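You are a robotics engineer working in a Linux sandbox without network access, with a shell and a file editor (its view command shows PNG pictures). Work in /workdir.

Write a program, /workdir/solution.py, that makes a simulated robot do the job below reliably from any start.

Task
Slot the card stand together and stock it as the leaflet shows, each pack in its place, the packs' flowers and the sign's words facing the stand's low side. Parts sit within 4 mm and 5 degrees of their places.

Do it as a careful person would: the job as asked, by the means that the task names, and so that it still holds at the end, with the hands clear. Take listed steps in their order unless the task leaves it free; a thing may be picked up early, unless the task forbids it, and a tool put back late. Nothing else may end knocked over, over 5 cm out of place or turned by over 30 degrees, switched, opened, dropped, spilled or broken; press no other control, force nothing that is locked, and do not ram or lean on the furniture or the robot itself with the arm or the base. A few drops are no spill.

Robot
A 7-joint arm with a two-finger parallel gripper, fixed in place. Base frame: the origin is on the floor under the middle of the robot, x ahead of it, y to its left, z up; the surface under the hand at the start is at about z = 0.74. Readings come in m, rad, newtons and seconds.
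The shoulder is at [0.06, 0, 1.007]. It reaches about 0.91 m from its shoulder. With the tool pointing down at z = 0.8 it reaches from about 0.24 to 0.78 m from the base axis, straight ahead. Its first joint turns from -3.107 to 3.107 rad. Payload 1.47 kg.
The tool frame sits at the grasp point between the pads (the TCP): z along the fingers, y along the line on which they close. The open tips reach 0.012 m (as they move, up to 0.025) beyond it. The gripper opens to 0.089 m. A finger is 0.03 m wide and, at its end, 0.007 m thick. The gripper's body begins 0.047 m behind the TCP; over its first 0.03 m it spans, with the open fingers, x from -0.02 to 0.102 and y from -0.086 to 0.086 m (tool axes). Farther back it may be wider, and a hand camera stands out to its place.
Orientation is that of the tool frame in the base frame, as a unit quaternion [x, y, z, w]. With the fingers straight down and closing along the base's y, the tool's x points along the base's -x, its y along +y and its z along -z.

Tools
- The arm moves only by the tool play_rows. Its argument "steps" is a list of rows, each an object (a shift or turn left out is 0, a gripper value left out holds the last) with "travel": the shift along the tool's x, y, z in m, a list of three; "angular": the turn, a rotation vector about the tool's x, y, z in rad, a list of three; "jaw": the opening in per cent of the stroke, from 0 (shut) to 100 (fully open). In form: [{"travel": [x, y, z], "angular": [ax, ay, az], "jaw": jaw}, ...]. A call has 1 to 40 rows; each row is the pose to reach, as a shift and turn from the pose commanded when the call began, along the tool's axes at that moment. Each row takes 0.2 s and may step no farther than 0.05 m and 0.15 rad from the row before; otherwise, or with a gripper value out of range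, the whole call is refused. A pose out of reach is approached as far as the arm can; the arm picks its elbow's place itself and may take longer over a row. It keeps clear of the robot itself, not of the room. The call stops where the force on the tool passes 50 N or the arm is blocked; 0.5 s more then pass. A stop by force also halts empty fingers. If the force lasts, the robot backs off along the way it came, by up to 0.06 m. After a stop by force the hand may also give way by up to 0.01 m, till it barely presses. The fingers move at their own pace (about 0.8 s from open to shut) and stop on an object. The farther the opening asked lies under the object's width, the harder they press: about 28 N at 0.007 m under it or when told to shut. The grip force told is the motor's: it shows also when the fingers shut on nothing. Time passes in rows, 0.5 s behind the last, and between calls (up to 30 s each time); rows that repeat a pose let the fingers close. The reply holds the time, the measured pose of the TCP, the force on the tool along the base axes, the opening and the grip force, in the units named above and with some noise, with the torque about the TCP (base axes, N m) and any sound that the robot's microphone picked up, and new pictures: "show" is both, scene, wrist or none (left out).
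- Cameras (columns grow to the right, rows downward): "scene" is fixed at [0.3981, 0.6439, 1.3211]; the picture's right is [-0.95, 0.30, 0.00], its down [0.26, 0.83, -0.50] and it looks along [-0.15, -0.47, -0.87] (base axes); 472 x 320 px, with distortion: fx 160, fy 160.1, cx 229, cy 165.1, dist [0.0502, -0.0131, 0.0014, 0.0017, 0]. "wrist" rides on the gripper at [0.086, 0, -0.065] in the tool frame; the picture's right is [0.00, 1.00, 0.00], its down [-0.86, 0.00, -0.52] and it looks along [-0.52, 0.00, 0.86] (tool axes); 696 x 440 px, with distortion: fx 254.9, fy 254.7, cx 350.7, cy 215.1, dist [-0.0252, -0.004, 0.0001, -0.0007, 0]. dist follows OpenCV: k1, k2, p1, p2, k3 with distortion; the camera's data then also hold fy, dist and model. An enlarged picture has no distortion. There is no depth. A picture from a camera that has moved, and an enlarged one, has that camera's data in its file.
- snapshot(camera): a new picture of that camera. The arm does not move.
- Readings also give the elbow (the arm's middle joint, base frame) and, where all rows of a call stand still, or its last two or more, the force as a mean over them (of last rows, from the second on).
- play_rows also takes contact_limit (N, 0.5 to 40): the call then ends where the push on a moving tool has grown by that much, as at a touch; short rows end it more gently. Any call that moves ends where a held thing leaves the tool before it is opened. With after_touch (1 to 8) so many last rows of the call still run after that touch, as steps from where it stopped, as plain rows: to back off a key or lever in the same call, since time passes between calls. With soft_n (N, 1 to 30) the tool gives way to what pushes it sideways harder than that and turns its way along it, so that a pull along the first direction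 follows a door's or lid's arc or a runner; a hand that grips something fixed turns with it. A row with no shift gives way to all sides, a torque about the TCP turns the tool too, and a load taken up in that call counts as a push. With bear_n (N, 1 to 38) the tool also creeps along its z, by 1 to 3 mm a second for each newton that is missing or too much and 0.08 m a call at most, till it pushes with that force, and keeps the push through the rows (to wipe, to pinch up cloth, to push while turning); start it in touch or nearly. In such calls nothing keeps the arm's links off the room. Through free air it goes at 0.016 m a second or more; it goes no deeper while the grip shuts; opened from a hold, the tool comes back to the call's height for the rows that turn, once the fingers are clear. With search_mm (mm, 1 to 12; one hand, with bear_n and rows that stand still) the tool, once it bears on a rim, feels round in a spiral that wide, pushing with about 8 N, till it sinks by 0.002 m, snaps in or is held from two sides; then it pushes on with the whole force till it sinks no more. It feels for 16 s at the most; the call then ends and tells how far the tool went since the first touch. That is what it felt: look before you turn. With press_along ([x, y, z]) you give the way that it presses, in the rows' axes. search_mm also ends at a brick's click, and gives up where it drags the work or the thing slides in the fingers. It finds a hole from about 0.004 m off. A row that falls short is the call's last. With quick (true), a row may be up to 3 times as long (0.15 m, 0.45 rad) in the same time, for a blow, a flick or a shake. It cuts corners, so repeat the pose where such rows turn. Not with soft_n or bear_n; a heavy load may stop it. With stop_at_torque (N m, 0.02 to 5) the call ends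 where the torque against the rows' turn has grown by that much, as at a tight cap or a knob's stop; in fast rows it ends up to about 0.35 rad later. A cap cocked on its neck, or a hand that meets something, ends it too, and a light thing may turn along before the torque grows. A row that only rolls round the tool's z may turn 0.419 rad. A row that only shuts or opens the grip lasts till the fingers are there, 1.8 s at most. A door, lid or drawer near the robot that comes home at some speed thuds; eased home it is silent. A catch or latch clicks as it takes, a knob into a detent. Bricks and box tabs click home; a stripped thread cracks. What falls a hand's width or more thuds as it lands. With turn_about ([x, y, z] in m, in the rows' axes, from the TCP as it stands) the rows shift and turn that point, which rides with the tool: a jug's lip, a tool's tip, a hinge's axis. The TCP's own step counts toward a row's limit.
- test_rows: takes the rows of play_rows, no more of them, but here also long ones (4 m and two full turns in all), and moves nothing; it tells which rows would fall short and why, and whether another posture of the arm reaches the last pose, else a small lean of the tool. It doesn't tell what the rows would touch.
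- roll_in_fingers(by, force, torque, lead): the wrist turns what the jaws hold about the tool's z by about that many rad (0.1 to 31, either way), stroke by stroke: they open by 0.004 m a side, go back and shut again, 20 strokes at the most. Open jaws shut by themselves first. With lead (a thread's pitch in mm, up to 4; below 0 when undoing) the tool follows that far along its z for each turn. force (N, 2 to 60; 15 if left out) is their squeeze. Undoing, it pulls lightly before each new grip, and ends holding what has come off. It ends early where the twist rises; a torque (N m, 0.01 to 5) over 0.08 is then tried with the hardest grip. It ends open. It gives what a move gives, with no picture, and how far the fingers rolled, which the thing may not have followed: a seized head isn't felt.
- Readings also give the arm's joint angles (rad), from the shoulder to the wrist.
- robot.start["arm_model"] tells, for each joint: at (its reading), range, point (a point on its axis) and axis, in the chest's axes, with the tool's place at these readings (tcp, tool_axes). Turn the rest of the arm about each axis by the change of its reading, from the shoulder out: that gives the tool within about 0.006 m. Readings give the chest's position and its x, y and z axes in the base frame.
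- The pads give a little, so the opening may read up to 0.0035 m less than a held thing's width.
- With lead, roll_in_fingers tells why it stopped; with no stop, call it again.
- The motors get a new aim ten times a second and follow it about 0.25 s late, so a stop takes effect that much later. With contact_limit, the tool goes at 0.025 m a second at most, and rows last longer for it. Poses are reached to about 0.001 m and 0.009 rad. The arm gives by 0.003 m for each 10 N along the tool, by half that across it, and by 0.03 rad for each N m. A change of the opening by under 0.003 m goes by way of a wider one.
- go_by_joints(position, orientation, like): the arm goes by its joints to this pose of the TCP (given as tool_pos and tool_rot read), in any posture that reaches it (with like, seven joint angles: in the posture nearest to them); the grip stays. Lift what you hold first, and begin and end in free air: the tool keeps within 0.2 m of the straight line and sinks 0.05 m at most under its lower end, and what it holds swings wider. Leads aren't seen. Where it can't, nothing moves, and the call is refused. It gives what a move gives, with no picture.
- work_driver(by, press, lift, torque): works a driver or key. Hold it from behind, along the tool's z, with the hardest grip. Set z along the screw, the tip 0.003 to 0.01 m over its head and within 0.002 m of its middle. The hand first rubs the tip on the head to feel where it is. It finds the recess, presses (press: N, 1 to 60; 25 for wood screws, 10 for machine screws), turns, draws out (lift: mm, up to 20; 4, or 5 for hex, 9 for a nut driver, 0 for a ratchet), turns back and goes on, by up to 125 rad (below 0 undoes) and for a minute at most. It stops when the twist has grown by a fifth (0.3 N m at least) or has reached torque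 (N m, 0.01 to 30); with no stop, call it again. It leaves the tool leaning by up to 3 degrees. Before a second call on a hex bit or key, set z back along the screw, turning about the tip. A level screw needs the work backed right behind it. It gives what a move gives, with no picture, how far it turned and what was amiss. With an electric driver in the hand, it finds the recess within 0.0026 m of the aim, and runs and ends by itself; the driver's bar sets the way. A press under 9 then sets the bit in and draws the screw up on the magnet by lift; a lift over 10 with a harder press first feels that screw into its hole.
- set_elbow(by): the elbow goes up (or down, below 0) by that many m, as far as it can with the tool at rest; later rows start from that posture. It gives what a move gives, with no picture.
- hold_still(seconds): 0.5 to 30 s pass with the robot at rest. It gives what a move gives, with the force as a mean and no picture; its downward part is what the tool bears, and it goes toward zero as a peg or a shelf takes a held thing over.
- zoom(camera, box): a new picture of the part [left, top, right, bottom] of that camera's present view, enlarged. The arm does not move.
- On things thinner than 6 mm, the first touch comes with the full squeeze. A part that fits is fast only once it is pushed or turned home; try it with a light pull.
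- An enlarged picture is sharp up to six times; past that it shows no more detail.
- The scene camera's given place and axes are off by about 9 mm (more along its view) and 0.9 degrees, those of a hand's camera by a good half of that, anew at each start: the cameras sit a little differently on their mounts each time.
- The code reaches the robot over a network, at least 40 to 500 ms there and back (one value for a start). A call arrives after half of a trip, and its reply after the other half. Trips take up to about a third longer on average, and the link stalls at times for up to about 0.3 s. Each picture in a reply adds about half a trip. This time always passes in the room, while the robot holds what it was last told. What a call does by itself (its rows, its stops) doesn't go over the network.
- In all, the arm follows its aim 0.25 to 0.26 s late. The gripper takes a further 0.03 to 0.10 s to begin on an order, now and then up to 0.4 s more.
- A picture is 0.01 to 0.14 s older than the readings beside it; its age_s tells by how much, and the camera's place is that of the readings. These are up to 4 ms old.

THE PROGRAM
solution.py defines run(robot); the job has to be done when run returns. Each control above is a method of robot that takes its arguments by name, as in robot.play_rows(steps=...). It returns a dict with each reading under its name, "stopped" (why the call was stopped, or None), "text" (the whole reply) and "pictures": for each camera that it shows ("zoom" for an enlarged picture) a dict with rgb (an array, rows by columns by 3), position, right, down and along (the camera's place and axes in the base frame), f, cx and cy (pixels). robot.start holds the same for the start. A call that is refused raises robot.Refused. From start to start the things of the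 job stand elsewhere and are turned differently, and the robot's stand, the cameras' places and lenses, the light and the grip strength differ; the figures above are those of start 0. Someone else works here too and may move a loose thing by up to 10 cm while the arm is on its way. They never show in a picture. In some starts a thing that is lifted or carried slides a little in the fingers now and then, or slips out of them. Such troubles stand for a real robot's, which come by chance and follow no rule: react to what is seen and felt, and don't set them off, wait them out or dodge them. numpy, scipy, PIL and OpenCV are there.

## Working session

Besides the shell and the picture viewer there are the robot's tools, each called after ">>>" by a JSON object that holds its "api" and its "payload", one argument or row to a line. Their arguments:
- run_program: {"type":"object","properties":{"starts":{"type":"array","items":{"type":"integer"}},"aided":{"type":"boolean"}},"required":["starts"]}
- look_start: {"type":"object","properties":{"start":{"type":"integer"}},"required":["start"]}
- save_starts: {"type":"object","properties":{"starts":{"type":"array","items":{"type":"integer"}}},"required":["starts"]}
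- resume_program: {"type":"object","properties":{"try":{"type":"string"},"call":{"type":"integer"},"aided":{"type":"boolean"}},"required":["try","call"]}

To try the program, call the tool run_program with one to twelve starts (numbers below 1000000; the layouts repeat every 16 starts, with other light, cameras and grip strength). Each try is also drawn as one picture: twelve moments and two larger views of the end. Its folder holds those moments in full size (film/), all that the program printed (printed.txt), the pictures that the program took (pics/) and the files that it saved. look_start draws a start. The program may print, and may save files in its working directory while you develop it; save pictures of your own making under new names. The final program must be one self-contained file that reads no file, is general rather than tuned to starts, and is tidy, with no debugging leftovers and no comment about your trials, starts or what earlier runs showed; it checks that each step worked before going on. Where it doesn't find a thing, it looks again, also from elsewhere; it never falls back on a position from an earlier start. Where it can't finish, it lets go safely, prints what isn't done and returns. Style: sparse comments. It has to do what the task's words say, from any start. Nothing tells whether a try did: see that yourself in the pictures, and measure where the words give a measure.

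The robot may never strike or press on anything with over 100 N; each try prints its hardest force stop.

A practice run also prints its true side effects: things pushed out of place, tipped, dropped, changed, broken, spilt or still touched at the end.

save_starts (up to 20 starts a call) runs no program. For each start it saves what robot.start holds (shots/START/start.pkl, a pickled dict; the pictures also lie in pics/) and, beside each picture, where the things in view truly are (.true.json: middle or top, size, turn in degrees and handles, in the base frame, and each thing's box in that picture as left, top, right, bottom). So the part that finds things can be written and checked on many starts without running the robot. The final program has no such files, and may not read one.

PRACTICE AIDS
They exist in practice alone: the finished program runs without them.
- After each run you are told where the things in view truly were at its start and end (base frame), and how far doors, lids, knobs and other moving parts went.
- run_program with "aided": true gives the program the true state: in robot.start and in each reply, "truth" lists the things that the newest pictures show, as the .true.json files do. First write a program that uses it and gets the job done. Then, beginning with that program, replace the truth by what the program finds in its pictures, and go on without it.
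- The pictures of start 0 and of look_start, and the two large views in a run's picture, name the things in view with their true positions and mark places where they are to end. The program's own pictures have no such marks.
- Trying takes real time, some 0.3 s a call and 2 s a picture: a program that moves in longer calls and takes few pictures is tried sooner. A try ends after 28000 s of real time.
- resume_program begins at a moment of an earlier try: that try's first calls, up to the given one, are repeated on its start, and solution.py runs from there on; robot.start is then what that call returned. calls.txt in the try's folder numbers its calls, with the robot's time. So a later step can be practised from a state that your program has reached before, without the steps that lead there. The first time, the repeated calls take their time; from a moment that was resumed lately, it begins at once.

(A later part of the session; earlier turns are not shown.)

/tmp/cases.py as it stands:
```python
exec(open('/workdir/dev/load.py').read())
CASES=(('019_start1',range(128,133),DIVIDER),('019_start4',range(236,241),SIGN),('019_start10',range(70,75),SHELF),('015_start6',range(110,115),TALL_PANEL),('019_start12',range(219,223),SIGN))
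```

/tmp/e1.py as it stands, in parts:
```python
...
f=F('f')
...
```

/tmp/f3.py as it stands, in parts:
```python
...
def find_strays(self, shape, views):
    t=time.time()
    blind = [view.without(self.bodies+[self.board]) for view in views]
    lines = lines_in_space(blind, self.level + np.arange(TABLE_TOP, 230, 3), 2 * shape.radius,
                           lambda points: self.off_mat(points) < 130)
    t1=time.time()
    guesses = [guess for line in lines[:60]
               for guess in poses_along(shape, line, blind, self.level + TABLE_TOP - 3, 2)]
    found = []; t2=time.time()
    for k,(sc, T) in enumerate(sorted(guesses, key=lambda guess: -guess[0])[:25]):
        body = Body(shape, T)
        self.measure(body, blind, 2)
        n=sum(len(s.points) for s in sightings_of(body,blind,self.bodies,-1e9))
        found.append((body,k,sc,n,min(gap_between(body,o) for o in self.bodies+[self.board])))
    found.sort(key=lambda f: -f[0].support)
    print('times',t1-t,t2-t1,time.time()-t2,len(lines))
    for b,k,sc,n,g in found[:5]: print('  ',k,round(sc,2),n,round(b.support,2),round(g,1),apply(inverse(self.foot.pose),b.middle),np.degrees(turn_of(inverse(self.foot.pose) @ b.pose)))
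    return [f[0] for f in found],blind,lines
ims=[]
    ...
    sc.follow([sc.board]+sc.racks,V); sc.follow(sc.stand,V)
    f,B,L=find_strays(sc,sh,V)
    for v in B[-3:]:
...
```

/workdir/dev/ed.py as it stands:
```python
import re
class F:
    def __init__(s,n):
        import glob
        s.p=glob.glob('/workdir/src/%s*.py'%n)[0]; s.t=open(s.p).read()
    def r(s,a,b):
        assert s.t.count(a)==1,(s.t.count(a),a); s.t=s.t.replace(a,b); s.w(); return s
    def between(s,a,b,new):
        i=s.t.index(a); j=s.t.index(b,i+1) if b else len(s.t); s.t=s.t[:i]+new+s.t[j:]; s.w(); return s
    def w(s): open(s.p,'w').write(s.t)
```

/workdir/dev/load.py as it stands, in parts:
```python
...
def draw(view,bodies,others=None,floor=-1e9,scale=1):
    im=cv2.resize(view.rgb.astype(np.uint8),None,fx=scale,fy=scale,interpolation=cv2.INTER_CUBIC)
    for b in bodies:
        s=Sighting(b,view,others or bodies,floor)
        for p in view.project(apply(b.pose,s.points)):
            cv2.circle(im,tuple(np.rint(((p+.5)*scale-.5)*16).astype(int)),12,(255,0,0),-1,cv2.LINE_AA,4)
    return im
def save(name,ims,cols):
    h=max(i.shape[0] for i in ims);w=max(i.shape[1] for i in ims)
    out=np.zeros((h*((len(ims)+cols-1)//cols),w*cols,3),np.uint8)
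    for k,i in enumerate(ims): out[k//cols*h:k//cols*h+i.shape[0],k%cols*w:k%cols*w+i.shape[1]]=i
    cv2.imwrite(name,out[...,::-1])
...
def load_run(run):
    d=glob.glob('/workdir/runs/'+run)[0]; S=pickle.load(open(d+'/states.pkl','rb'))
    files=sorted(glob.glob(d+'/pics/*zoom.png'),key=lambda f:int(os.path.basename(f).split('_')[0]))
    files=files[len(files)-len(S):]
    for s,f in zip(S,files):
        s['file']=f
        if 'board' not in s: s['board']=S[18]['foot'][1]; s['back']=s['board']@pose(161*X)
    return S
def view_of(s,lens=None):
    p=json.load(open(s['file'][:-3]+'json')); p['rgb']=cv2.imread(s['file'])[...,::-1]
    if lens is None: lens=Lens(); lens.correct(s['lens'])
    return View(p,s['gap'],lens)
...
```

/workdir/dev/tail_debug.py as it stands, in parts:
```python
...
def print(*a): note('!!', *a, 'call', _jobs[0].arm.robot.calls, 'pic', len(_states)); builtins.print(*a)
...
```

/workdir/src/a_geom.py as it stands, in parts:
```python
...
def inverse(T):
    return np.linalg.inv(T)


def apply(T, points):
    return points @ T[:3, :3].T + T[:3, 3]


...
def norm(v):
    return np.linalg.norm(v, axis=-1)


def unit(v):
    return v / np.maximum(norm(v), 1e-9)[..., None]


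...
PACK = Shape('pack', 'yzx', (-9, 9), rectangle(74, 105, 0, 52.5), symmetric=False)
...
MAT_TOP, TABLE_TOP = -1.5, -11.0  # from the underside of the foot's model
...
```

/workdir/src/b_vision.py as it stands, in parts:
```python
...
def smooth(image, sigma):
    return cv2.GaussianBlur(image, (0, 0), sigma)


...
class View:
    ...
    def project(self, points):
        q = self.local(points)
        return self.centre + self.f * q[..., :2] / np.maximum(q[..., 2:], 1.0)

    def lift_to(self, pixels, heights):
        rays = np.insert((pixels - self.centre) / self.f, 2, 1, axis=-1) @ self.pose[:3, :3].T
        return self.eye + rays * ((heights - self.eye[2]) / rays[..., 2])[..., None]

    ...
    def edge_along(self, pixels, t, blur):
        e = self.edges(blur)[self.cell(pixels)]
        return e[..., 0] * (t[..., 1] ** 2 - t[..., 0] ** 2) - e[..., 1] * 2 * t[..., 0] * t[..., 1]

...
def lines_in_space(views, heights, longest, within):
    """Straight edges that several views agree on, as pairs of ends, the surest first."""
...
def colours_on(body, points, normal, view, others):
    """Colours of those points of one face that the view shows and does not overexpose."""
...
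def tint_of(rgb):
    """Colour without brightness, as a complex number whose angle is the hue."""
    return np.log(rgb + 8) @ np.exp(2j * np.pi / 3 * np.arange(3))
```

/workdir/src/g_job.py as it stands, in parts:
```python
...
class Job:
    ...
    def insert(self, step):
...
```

View /tmp/m.png

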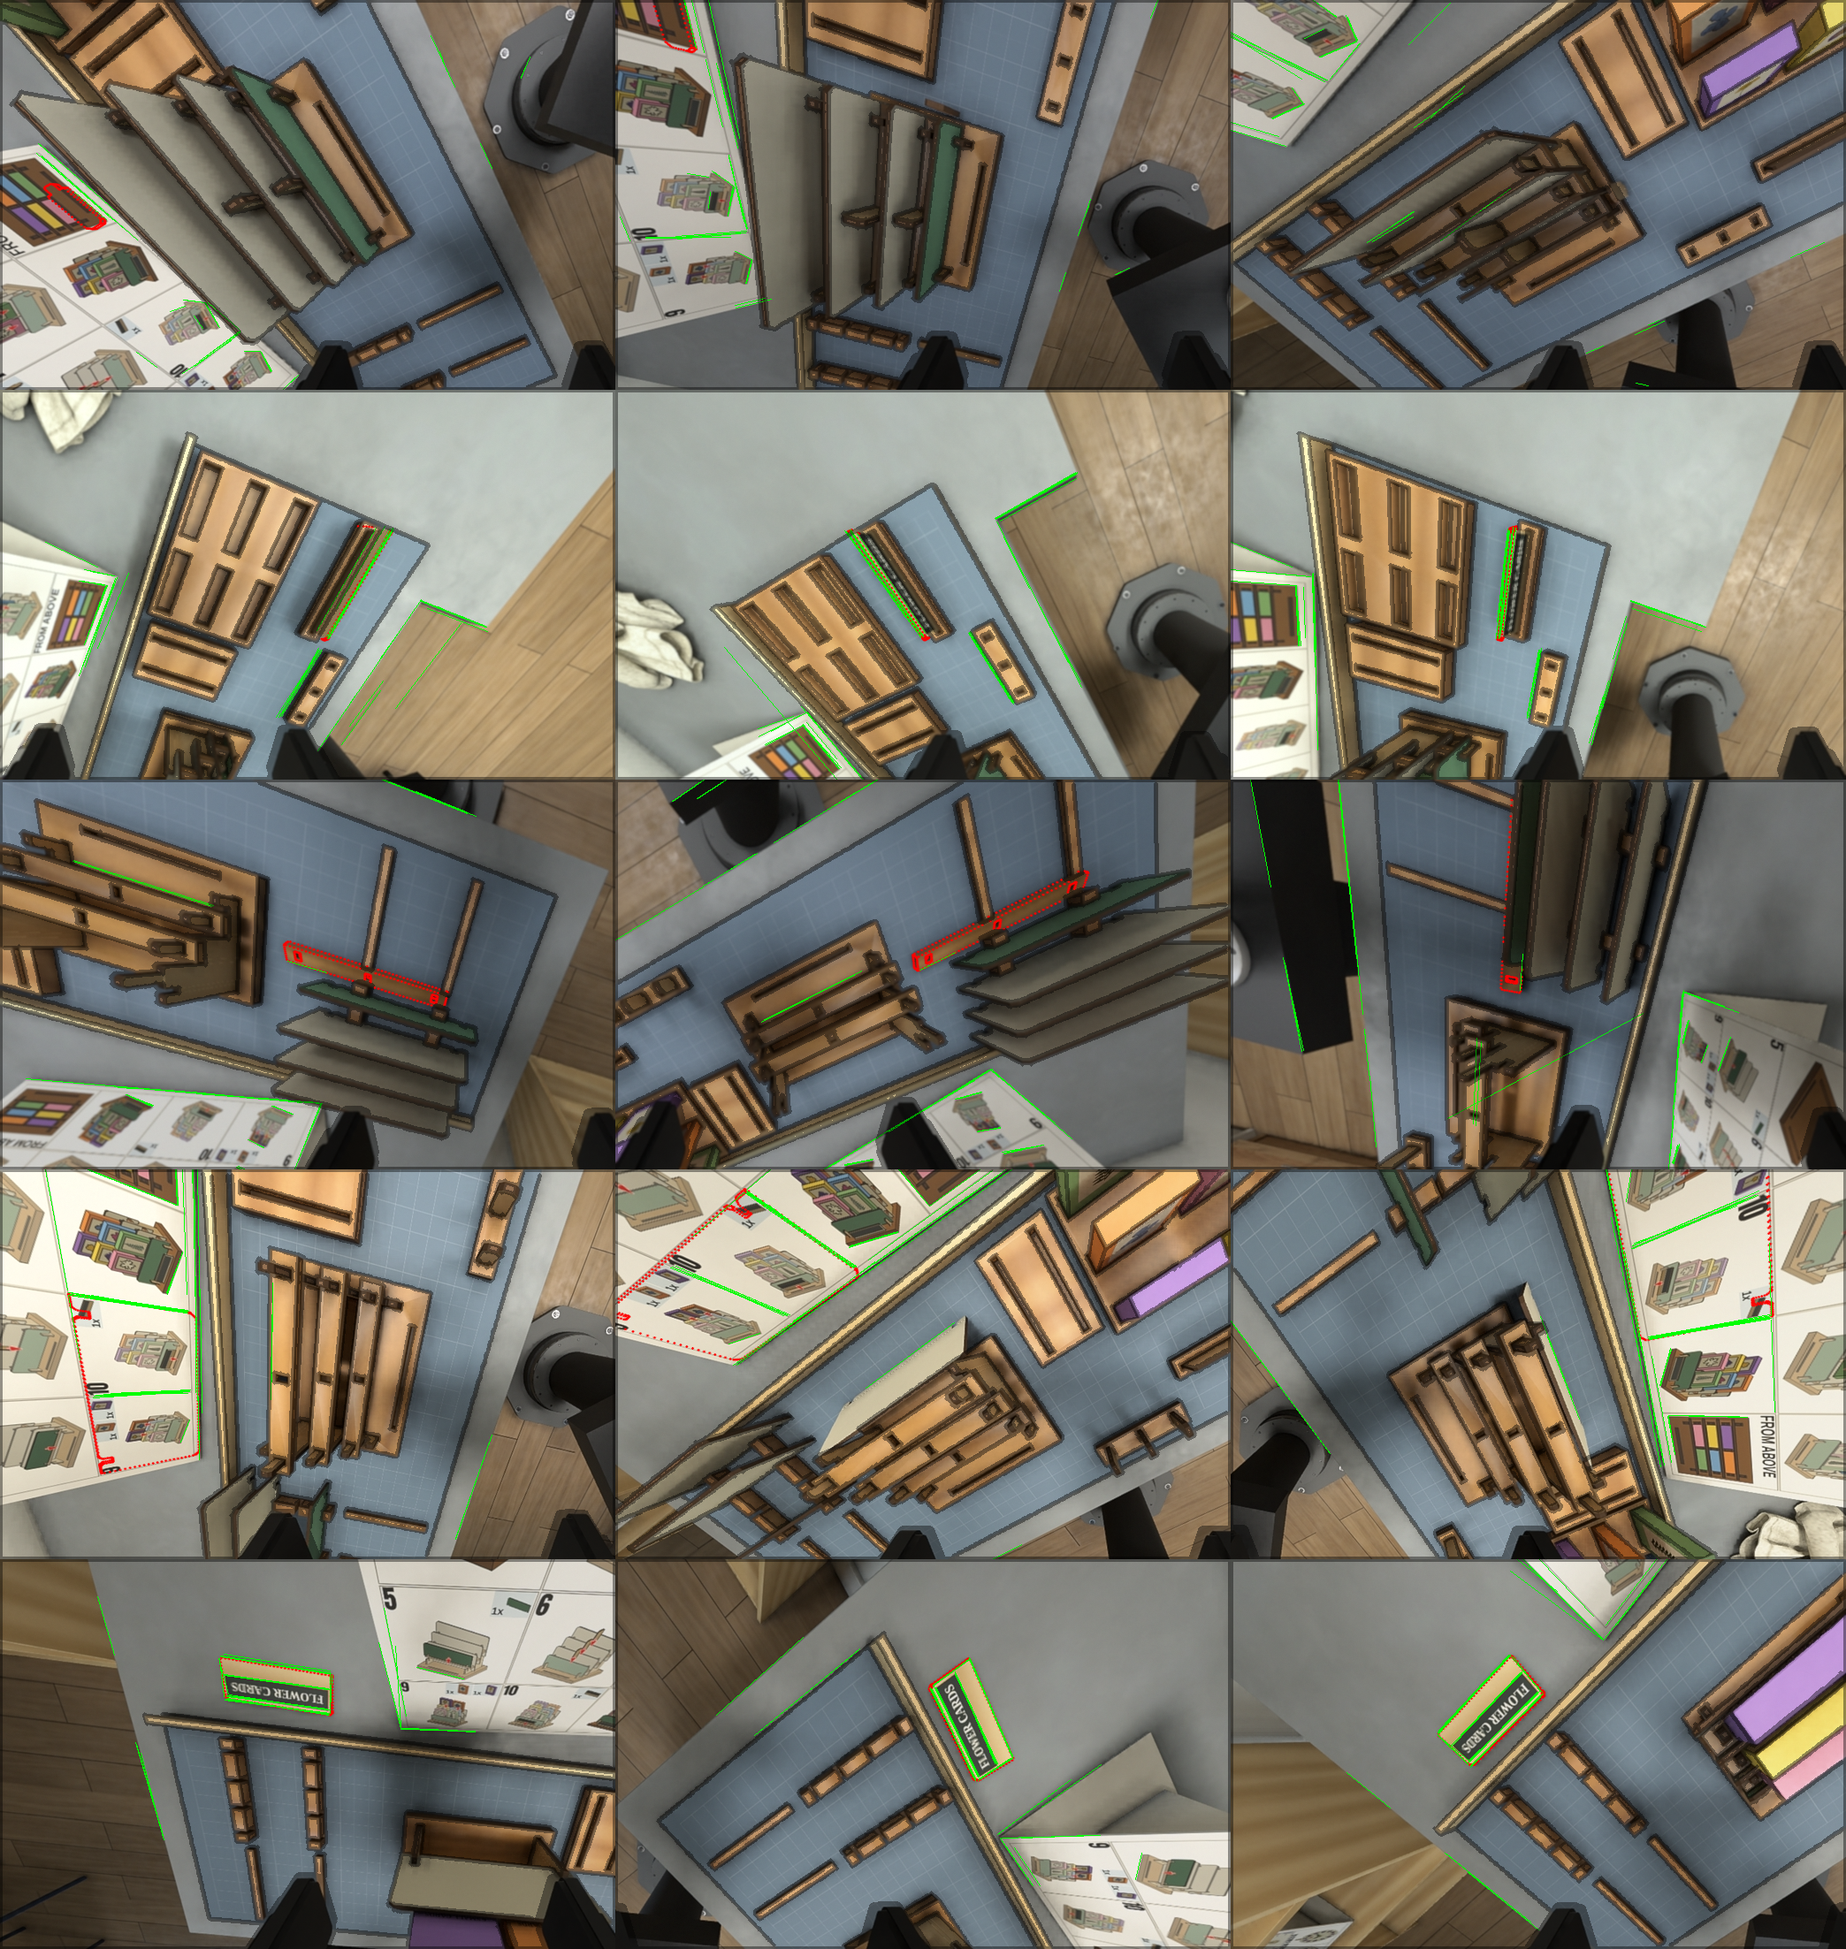

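```bash
cd /workdir && cat > /tmp/e5.py <<'E'
import sys; sys.path.insert(0,'/workdir/dev')
from ed import F
F('b').between("def lines_in_space","def poses_along",'''def lines_in_space(views, heights, longest, within):
    """Straight edges in a region that several views agree on, as pairs of ends, the surest first."""
    detector, found, lines = cv2.createLineSegmentDetector(), [], []
    shares = np.linspace(0.05, 0.95, 7, dtype=np.float32)[:, None]
    for view in views:
        segments = [detector.detect(view.rgb[..., channel].astype(np.uint8))[0] for channel in (0, 2)]
        a, b = np.concatenate([s for s in segments if s is not None]).reshape(-1, 2, 2).transpose(1, 0, 2)
        strength = view.edge_along(a[:, None] + shares * (b - a)[:, None], unit(b - a)[:, None], 1).mean(1)
        merit = strength * (strength > 0.25) * norm(b - a)
        for k in np.flatnonzero(merit > 4):
            ends = [view.lift_to(end, heights) for end in (a[k], b[k])]
            i, j = np.nonzero((norm(ends[0][:, None] - ends[1]) < longest) & np.outer(*map(within, ends)))
            score = np.zeros(len(i))
            for other in sorted(views, key=lambda v: norm(v.eye - ends[0][0]))[:8]:
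                if other is not view and len(i):
                    p, q = other.project(ends[0])[i, None], other.project(ends[1])[j, None]
                    score += other.edge_along(p + shares * (q - p), unit(q - p), 1).mean(1).clip(0) ** 2
            if score.max(initial=0) > 0.25:
                best = score.argmax()
                found.append((score[best] * merit[k] ** 0.5, np.array([ends[0][i[best]], ends[1][j[best]]])))
    for _, line in sorted(found, key=lambda entry: -entry[0]):
        if all(min(abs(line - other).max(), abs(line - other[::-1]).max()) > 3.5 for other in lines):
            lines.append(line)
    return lines


''')
E
python3 /tmp/e5.py; sed -i 's/self.off_mat(points) < 130/self.off_mat(points) < 15/' /tmp/f3.py
cat >> /tmp/cases.py <<'E'
def true_of(S,I,sh,sc):
    key={'side':'stepped side','shelf':'stand shelf','pack':'card pack'}.get(sh.name,sh.name); out=[]
    for i in I:
        for t in S[i]['truth'] or []:
            p=np.array(t['centre'])*1000+np.mean(S[i]['biases'],0)[:3]
            if key in t['name'] and all(norm(b.middle-p)>6 for b in sc.things) and all(norm(p-q[0])>1 for q in out): out.append((p,t))
    return [(apply(inverse(sc.foot.pose),p),np.array(t['size'])*1000,t.get('tilt')) for p,t in out]
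E
sed -i 's/    f,B,L=find/    print(true_of(S,I,sh,sc)); f,B,L=find/' /tmp/f3.py
cat >> /tmp/f3.py <<'E'
run,I,sh=CASES[1]; S=load_run(run); sc=scene_of(S[I[-1]]); V=[view_of(S[i]) for i in I];f,B,L=find_strays(sc,sh,V); ims=[]
for v in V:
    c=(v.project(f[0].middle)*3).astype(int)
    for bs in ([],f[:1]): ims.append(draw(v,bs,sc.bodies,scale=3)[max(0,c[1]-230):c[1]+230,max(0,c[0]-230):c[0]+230])
save('/tmp/m.png',ims,4)
E
python3 /tmp/f3.py
```

```text
  board 0.96 [-0.06 -0.09  0.15] [0.   0.   0.02]
  foot 0.94 [-0.09  0.07  0.53] [0.   0.   0.05]
[(array([ -20.52, -111.41,   27.24]), array([19.,  6., 58.]), 0)]
times 5.349802732467651 1.1784963607788086 5.48630166053772 891
   22 1.72 406 0.5 56.2 [106.95  58.98 172.29] [-76.88 -60.93 -55.17]
   0 5.04 139 0.48 200.1 [  -0.97 -240.7   226.92] [ 84.61 -35.54  33.82]
   24 1.67 446 0.46 53.6 [100.56  63.71 175.87] [-63.88  83.68  79.71]
   15 1.88 411 0.4 13.0 [ 26.54 -27.35 195.63] [ 79.05  26.48 -35.91]
   9 1.97 410 0.39 13.3 [ 26.32 -27.22 195.89] [ 78.85  25.58 -36.  ]
  board 0.97 [-0.3   0.06 -0.32] [0.   0.   0.02]
  foot 0.93 [ 0.8   0.22 -0.76] [ 0.    0.   -0.01]
[]
times 4.437395811080933 1.5270757675170898 6.246111154556274 691
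   9 2.59 440 0.6 -1.0 [ -83.79 -352.97   26.67] [-29.65   1.31 175.42]
   8 2.61 448 0.59 -0.8 [ -83.55 -354.18   27.18] [-29.92   0.63 175.06]
   3 2.7 408 0.54 -0.5 [ -83.33 -351.02   27.35] [  3.33 160.4   -0.71]
   22 2.4 504 0.52 4.1 [ -80.56 -354.58   28.52] [-42.25  -0.54 172.87]
   5 2.65 493 0.51 -2.9 [ -73.34 -353.48   15.93] [  2.71 145.19  -1.29]
  board 0.9 [ 0.06  0.15 -0.01] [0.   0.   0.02]
  foot 0.94 [ 0.12 -0.09 -0.1 ] [ 0.    0.   -0.05]
[(array([-12.55, 234.33,   7.11]), array([196.,  21.,   9.]), 27)]
times 5.743131399154663 1.3093924522399902 9.008794069290161 803
   23 3.2 758 0.89 -0.6 [-12.72 233.85   7.01] [ 0.31 23.73  0.2 ]
   18 3.24 770 0.86 -0.4 [-12.82 233.83   7.16] [ -36.63    0.5  -175.95]
   15 3.28 769 0.86 -0.5 [-12.83 233.83   7.23] [ -36.72    0.64 -175.88]
   1 3.69 764 0.85 -2.5 [-13.31 233.76   5.86] [   6.48    0.5  -179.79]
   21 3.23 795 0.84 -2.5 [-13.59 233.68   5.81] [  0.01 178.07  -0.06]
  board 0.97 [-0.03 -0.07  0.18] [0. 0. 0.]
  foot 0.81 [0.31 0.18 0.88] [ 0.    0.   -0.15]
[(array([74.82, 10.37, 38.67]), array([200.,   4.,  91.]), 28)]
times 17.485352277755737 1.7965383529663086 10.630953788757324 1730
   17 2.23 741 0.93 -0.5 [74.81 10.27 39.99] [  43.68   -0.02 -174.46]
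   11 2.28 741 0.93 -0.5 [74.79 10.28 40.03] [  43.69    0.01 -174.46]
   19 2.22 740 0.92 -0.5 [74.77 10.25 40.06] [  43.74   -0.09 -174.46]
   9 2.29 740 0.92 -0.5 [74.8  10.24 39.96] [  43.56    0.1  -174.47]
   10 2.29 743 0.92 -0.5 [74.81 10.26 40.  ] [  43.68   -0.05 -174.47]
  board 0.96 [-0.24  0.04 -0.24] [ 0.    0.   -0.01]
  foot 0.95 [-0.6   0.11  0.06] [ 0.    0.   -0.07]
[]
times 2.8791964054107666 1.492466926574707 6.010126352310181 514
   10 1.91 616 0.57 20.9 [199.7  277.64 -10.06] [  5.81 -61.12  -1.1 ]
   5 2.16 564 0.55 14.5 [190.3  277.24   4.66] [  1.47 124.14   0.26]
   4 2.16 564 0.55 15.0 [189.99 279.67   5.41] [  1.48 123.73   2.95]
   0 2.67 616 0.54 20.8 [198.32 277.   -10.07] [  4.88 -56.63  -0.66]
   1 2.64 616 0.54 22.3 [202.25 277.   -13.42] [  4.94 -62.52  -0.59]
times 4.403924465179443 1.5303387641906738 6.131168365478516 703
   0 2.73 408 0.53 0.0 [ -82.22 -350.28   26.92] [  3.27 159.15  -1.35]
   21 2.38 484 0.49 3.7 [ -80.19 -354.33   28.43] [-42.12  -0.9  172.88]
   22 2.38 469 0.49 -4.7 [ -71.96 -353.21   13.57] [  2.94 146.1   -0.66]
   17 2.41 465 0.48 -4.7 [ -71.93 -352.76   13.6 ] [171.74  -3.46  52.29]
   18 2.4 463 0.47 -4.2 [ -72.29 -342.19   14.01] [  1.52 145.52  -0.41]
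```

View /tmp/m.png

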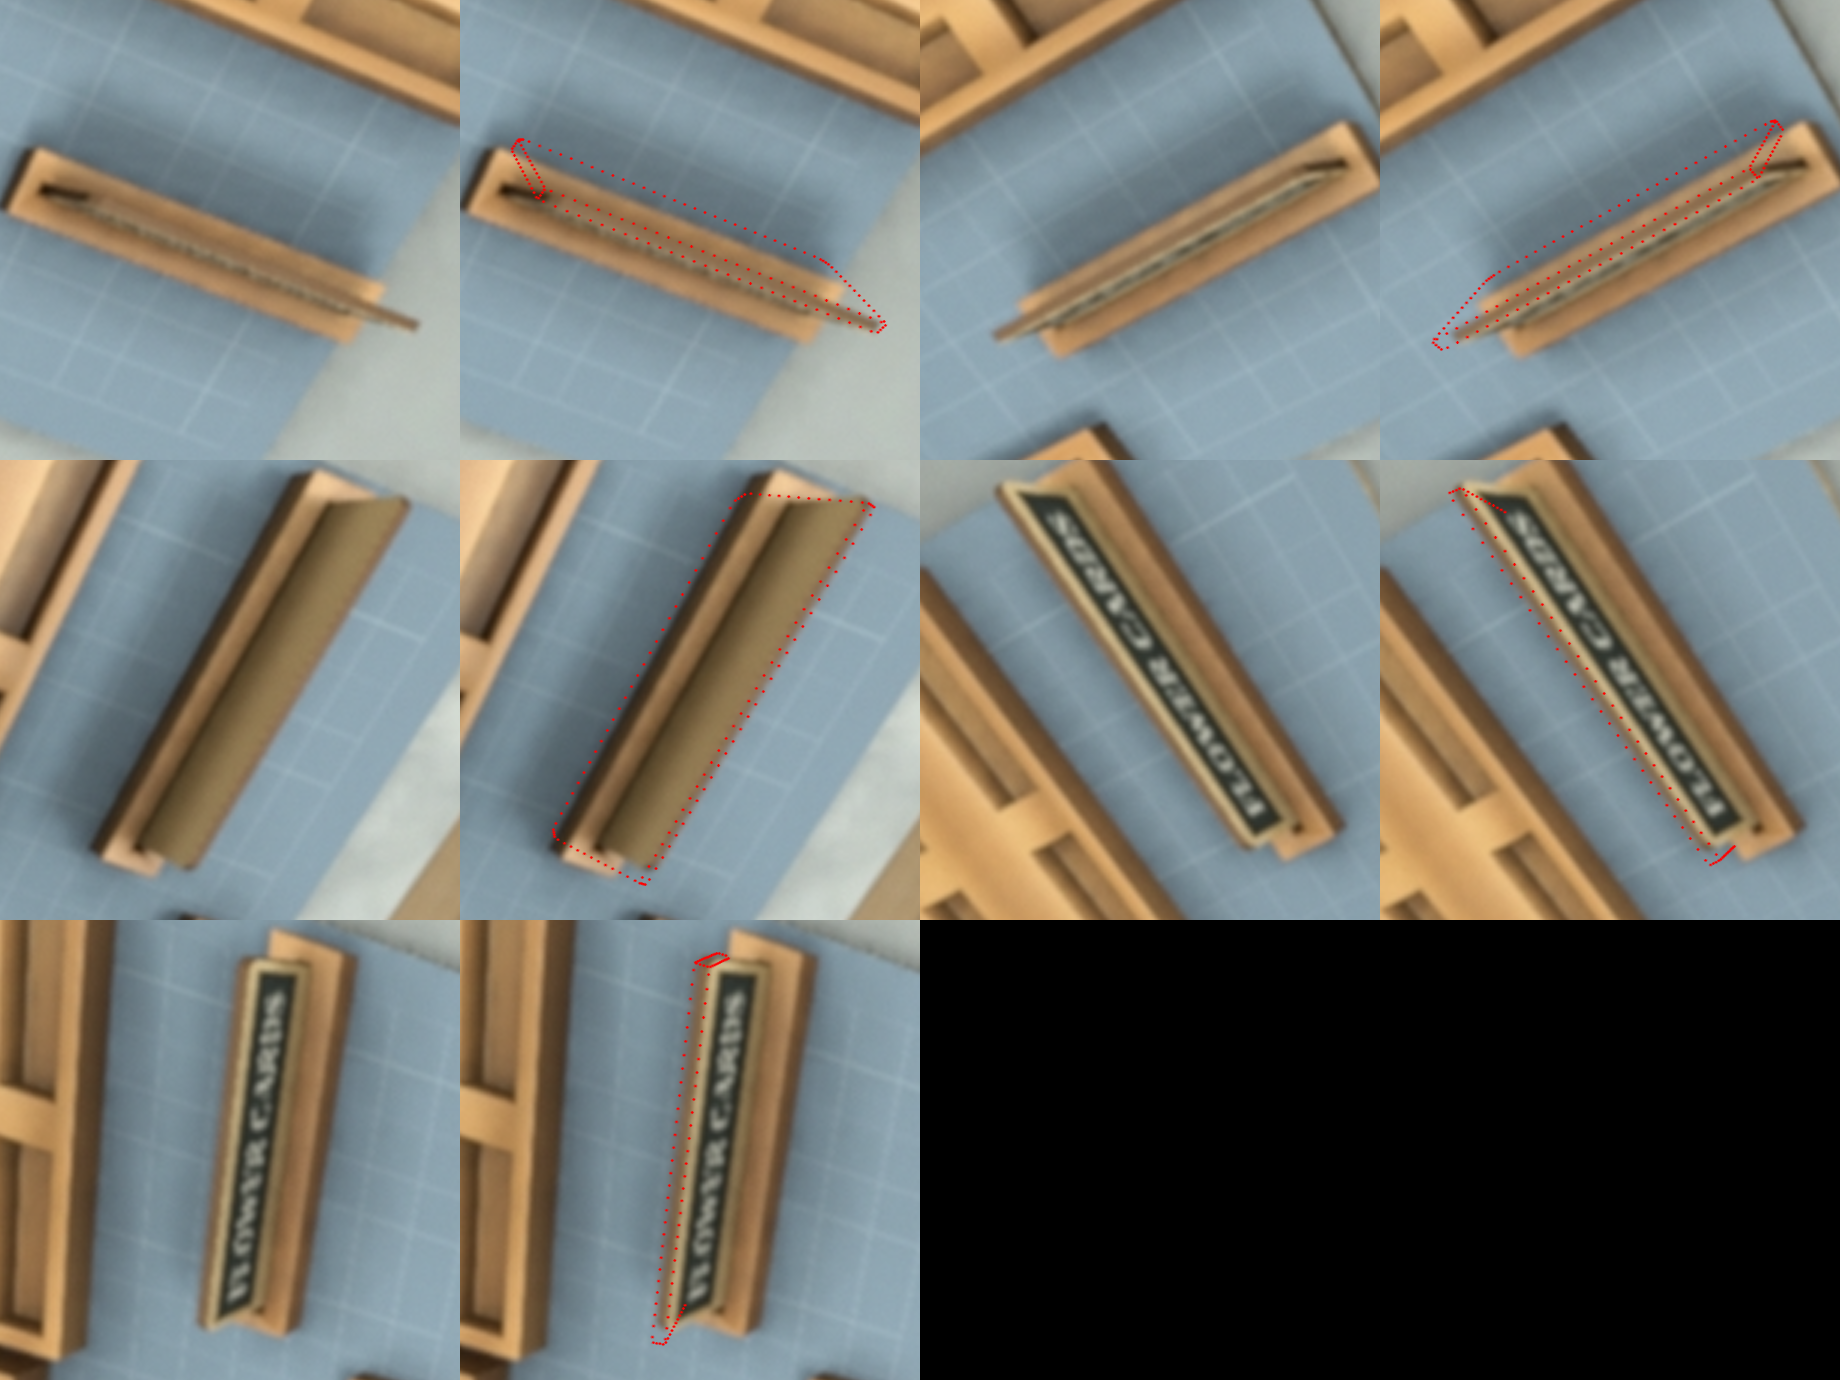

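```bash
cd /workdir && sed -n 72,84p src/b_vision.py; cat > /tmp/f4.py <<'E'
exec(open('/tmp/cases.py').read())
ims=[]
MAT=np.array([(x,y,MAT_TOP) for x in range(-150,140,10) for y in range(-400,401,10)],float)
for run,I,sh in CASES+(('019_start5',range(8,12),PACK),):
    S=load_run(run); sc=scene_of(S[max(19,I[-1])]); V=[view_of(S[i]) for i in I]
    for v in V[1:4]:
        t=time.time()
        c=colours_on(sc.board,MAT,Z,v,sc.bodies); tm=tint_of(np.median(c,0))
        d=abs(tint_of(smooth(v.rgb,1.0))-tm)
        depth=cv2.distanceTransform((d<0.17).astype(np.uint8),cv2.DIST_L2,3)
        print(np.round(tm,2),np.round(np.quantile(abs(tint_of(c)-tm),[.5,.9]),2),end=' ')
        im=v.rgb.copy(); im[depth>2.5]=(255,0,255); ims.append(cv2.resize(im.astype(np.uint8),None,fx=.75,fy=.75,interpolation=cv2.INTER_AREA))
    print(time.time()-t)
save('/tmp/m.png',ims,3)
E
python3 /tmp/f4.py
```

```text
        return self.centre + self.f * q[..., :2] / np.maximum(q[..., 2:], 1.0)

    def lift_to(self, pixels, heights):
        rays = np.insert((pixels - self.centre) / self.f, 2, 1, axis=-1) @ self.pose[:3, :3].T
        return self.eye + rays * ((heights - self.eye[2]) / rays[..., 2])[..., None]

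    def scale_at(self, point):
        return self.f / max(self.local(point)[2], 40.0)

    def cell(self, pixels):
        i = np.rint(pixels).clip(0, self.size - 1).astype(int)
        return i[..., 1], i[..., 0]

(-0.18-0.1j) [0.02 0.05] (-0.19-0.11j) [0.01 0.04] (-0.19-0.11j) [0.02 0.04] 0.013341188430786133
(-0.14-0.06j) [0.04 0.13] (-0.12-0.02j) [0.07 0.56] (-0.14-0.04j) [0.04 0.5 ] 0.015169620513916016
(-0.17-0.09j) [0.02 0.16] (-0.16-0.09j) [0.03 0.06] (-0.16-0.09j) [0.03 0.05] 0.01564955711364746
(-0.14-0.05j) [0.01 0.06] (-0.15-0.05j) [0.01 0.04] (-0.14-0.05j) [0.01 0.34] 0.01574420928955078
(-0.16-0.07j) [0.02 0.05] (-0.15-0.06j) [0.01 0.03] (-0.16-0.07j) [0.01 0.04] 0.012707710266113281
(-0.07-0.04j) [0.01 0.06] (-0.07-0.04j) [0.02 0.05] (-0.06-0.04j) [0.02 0.07] 0.01575016975402832
```

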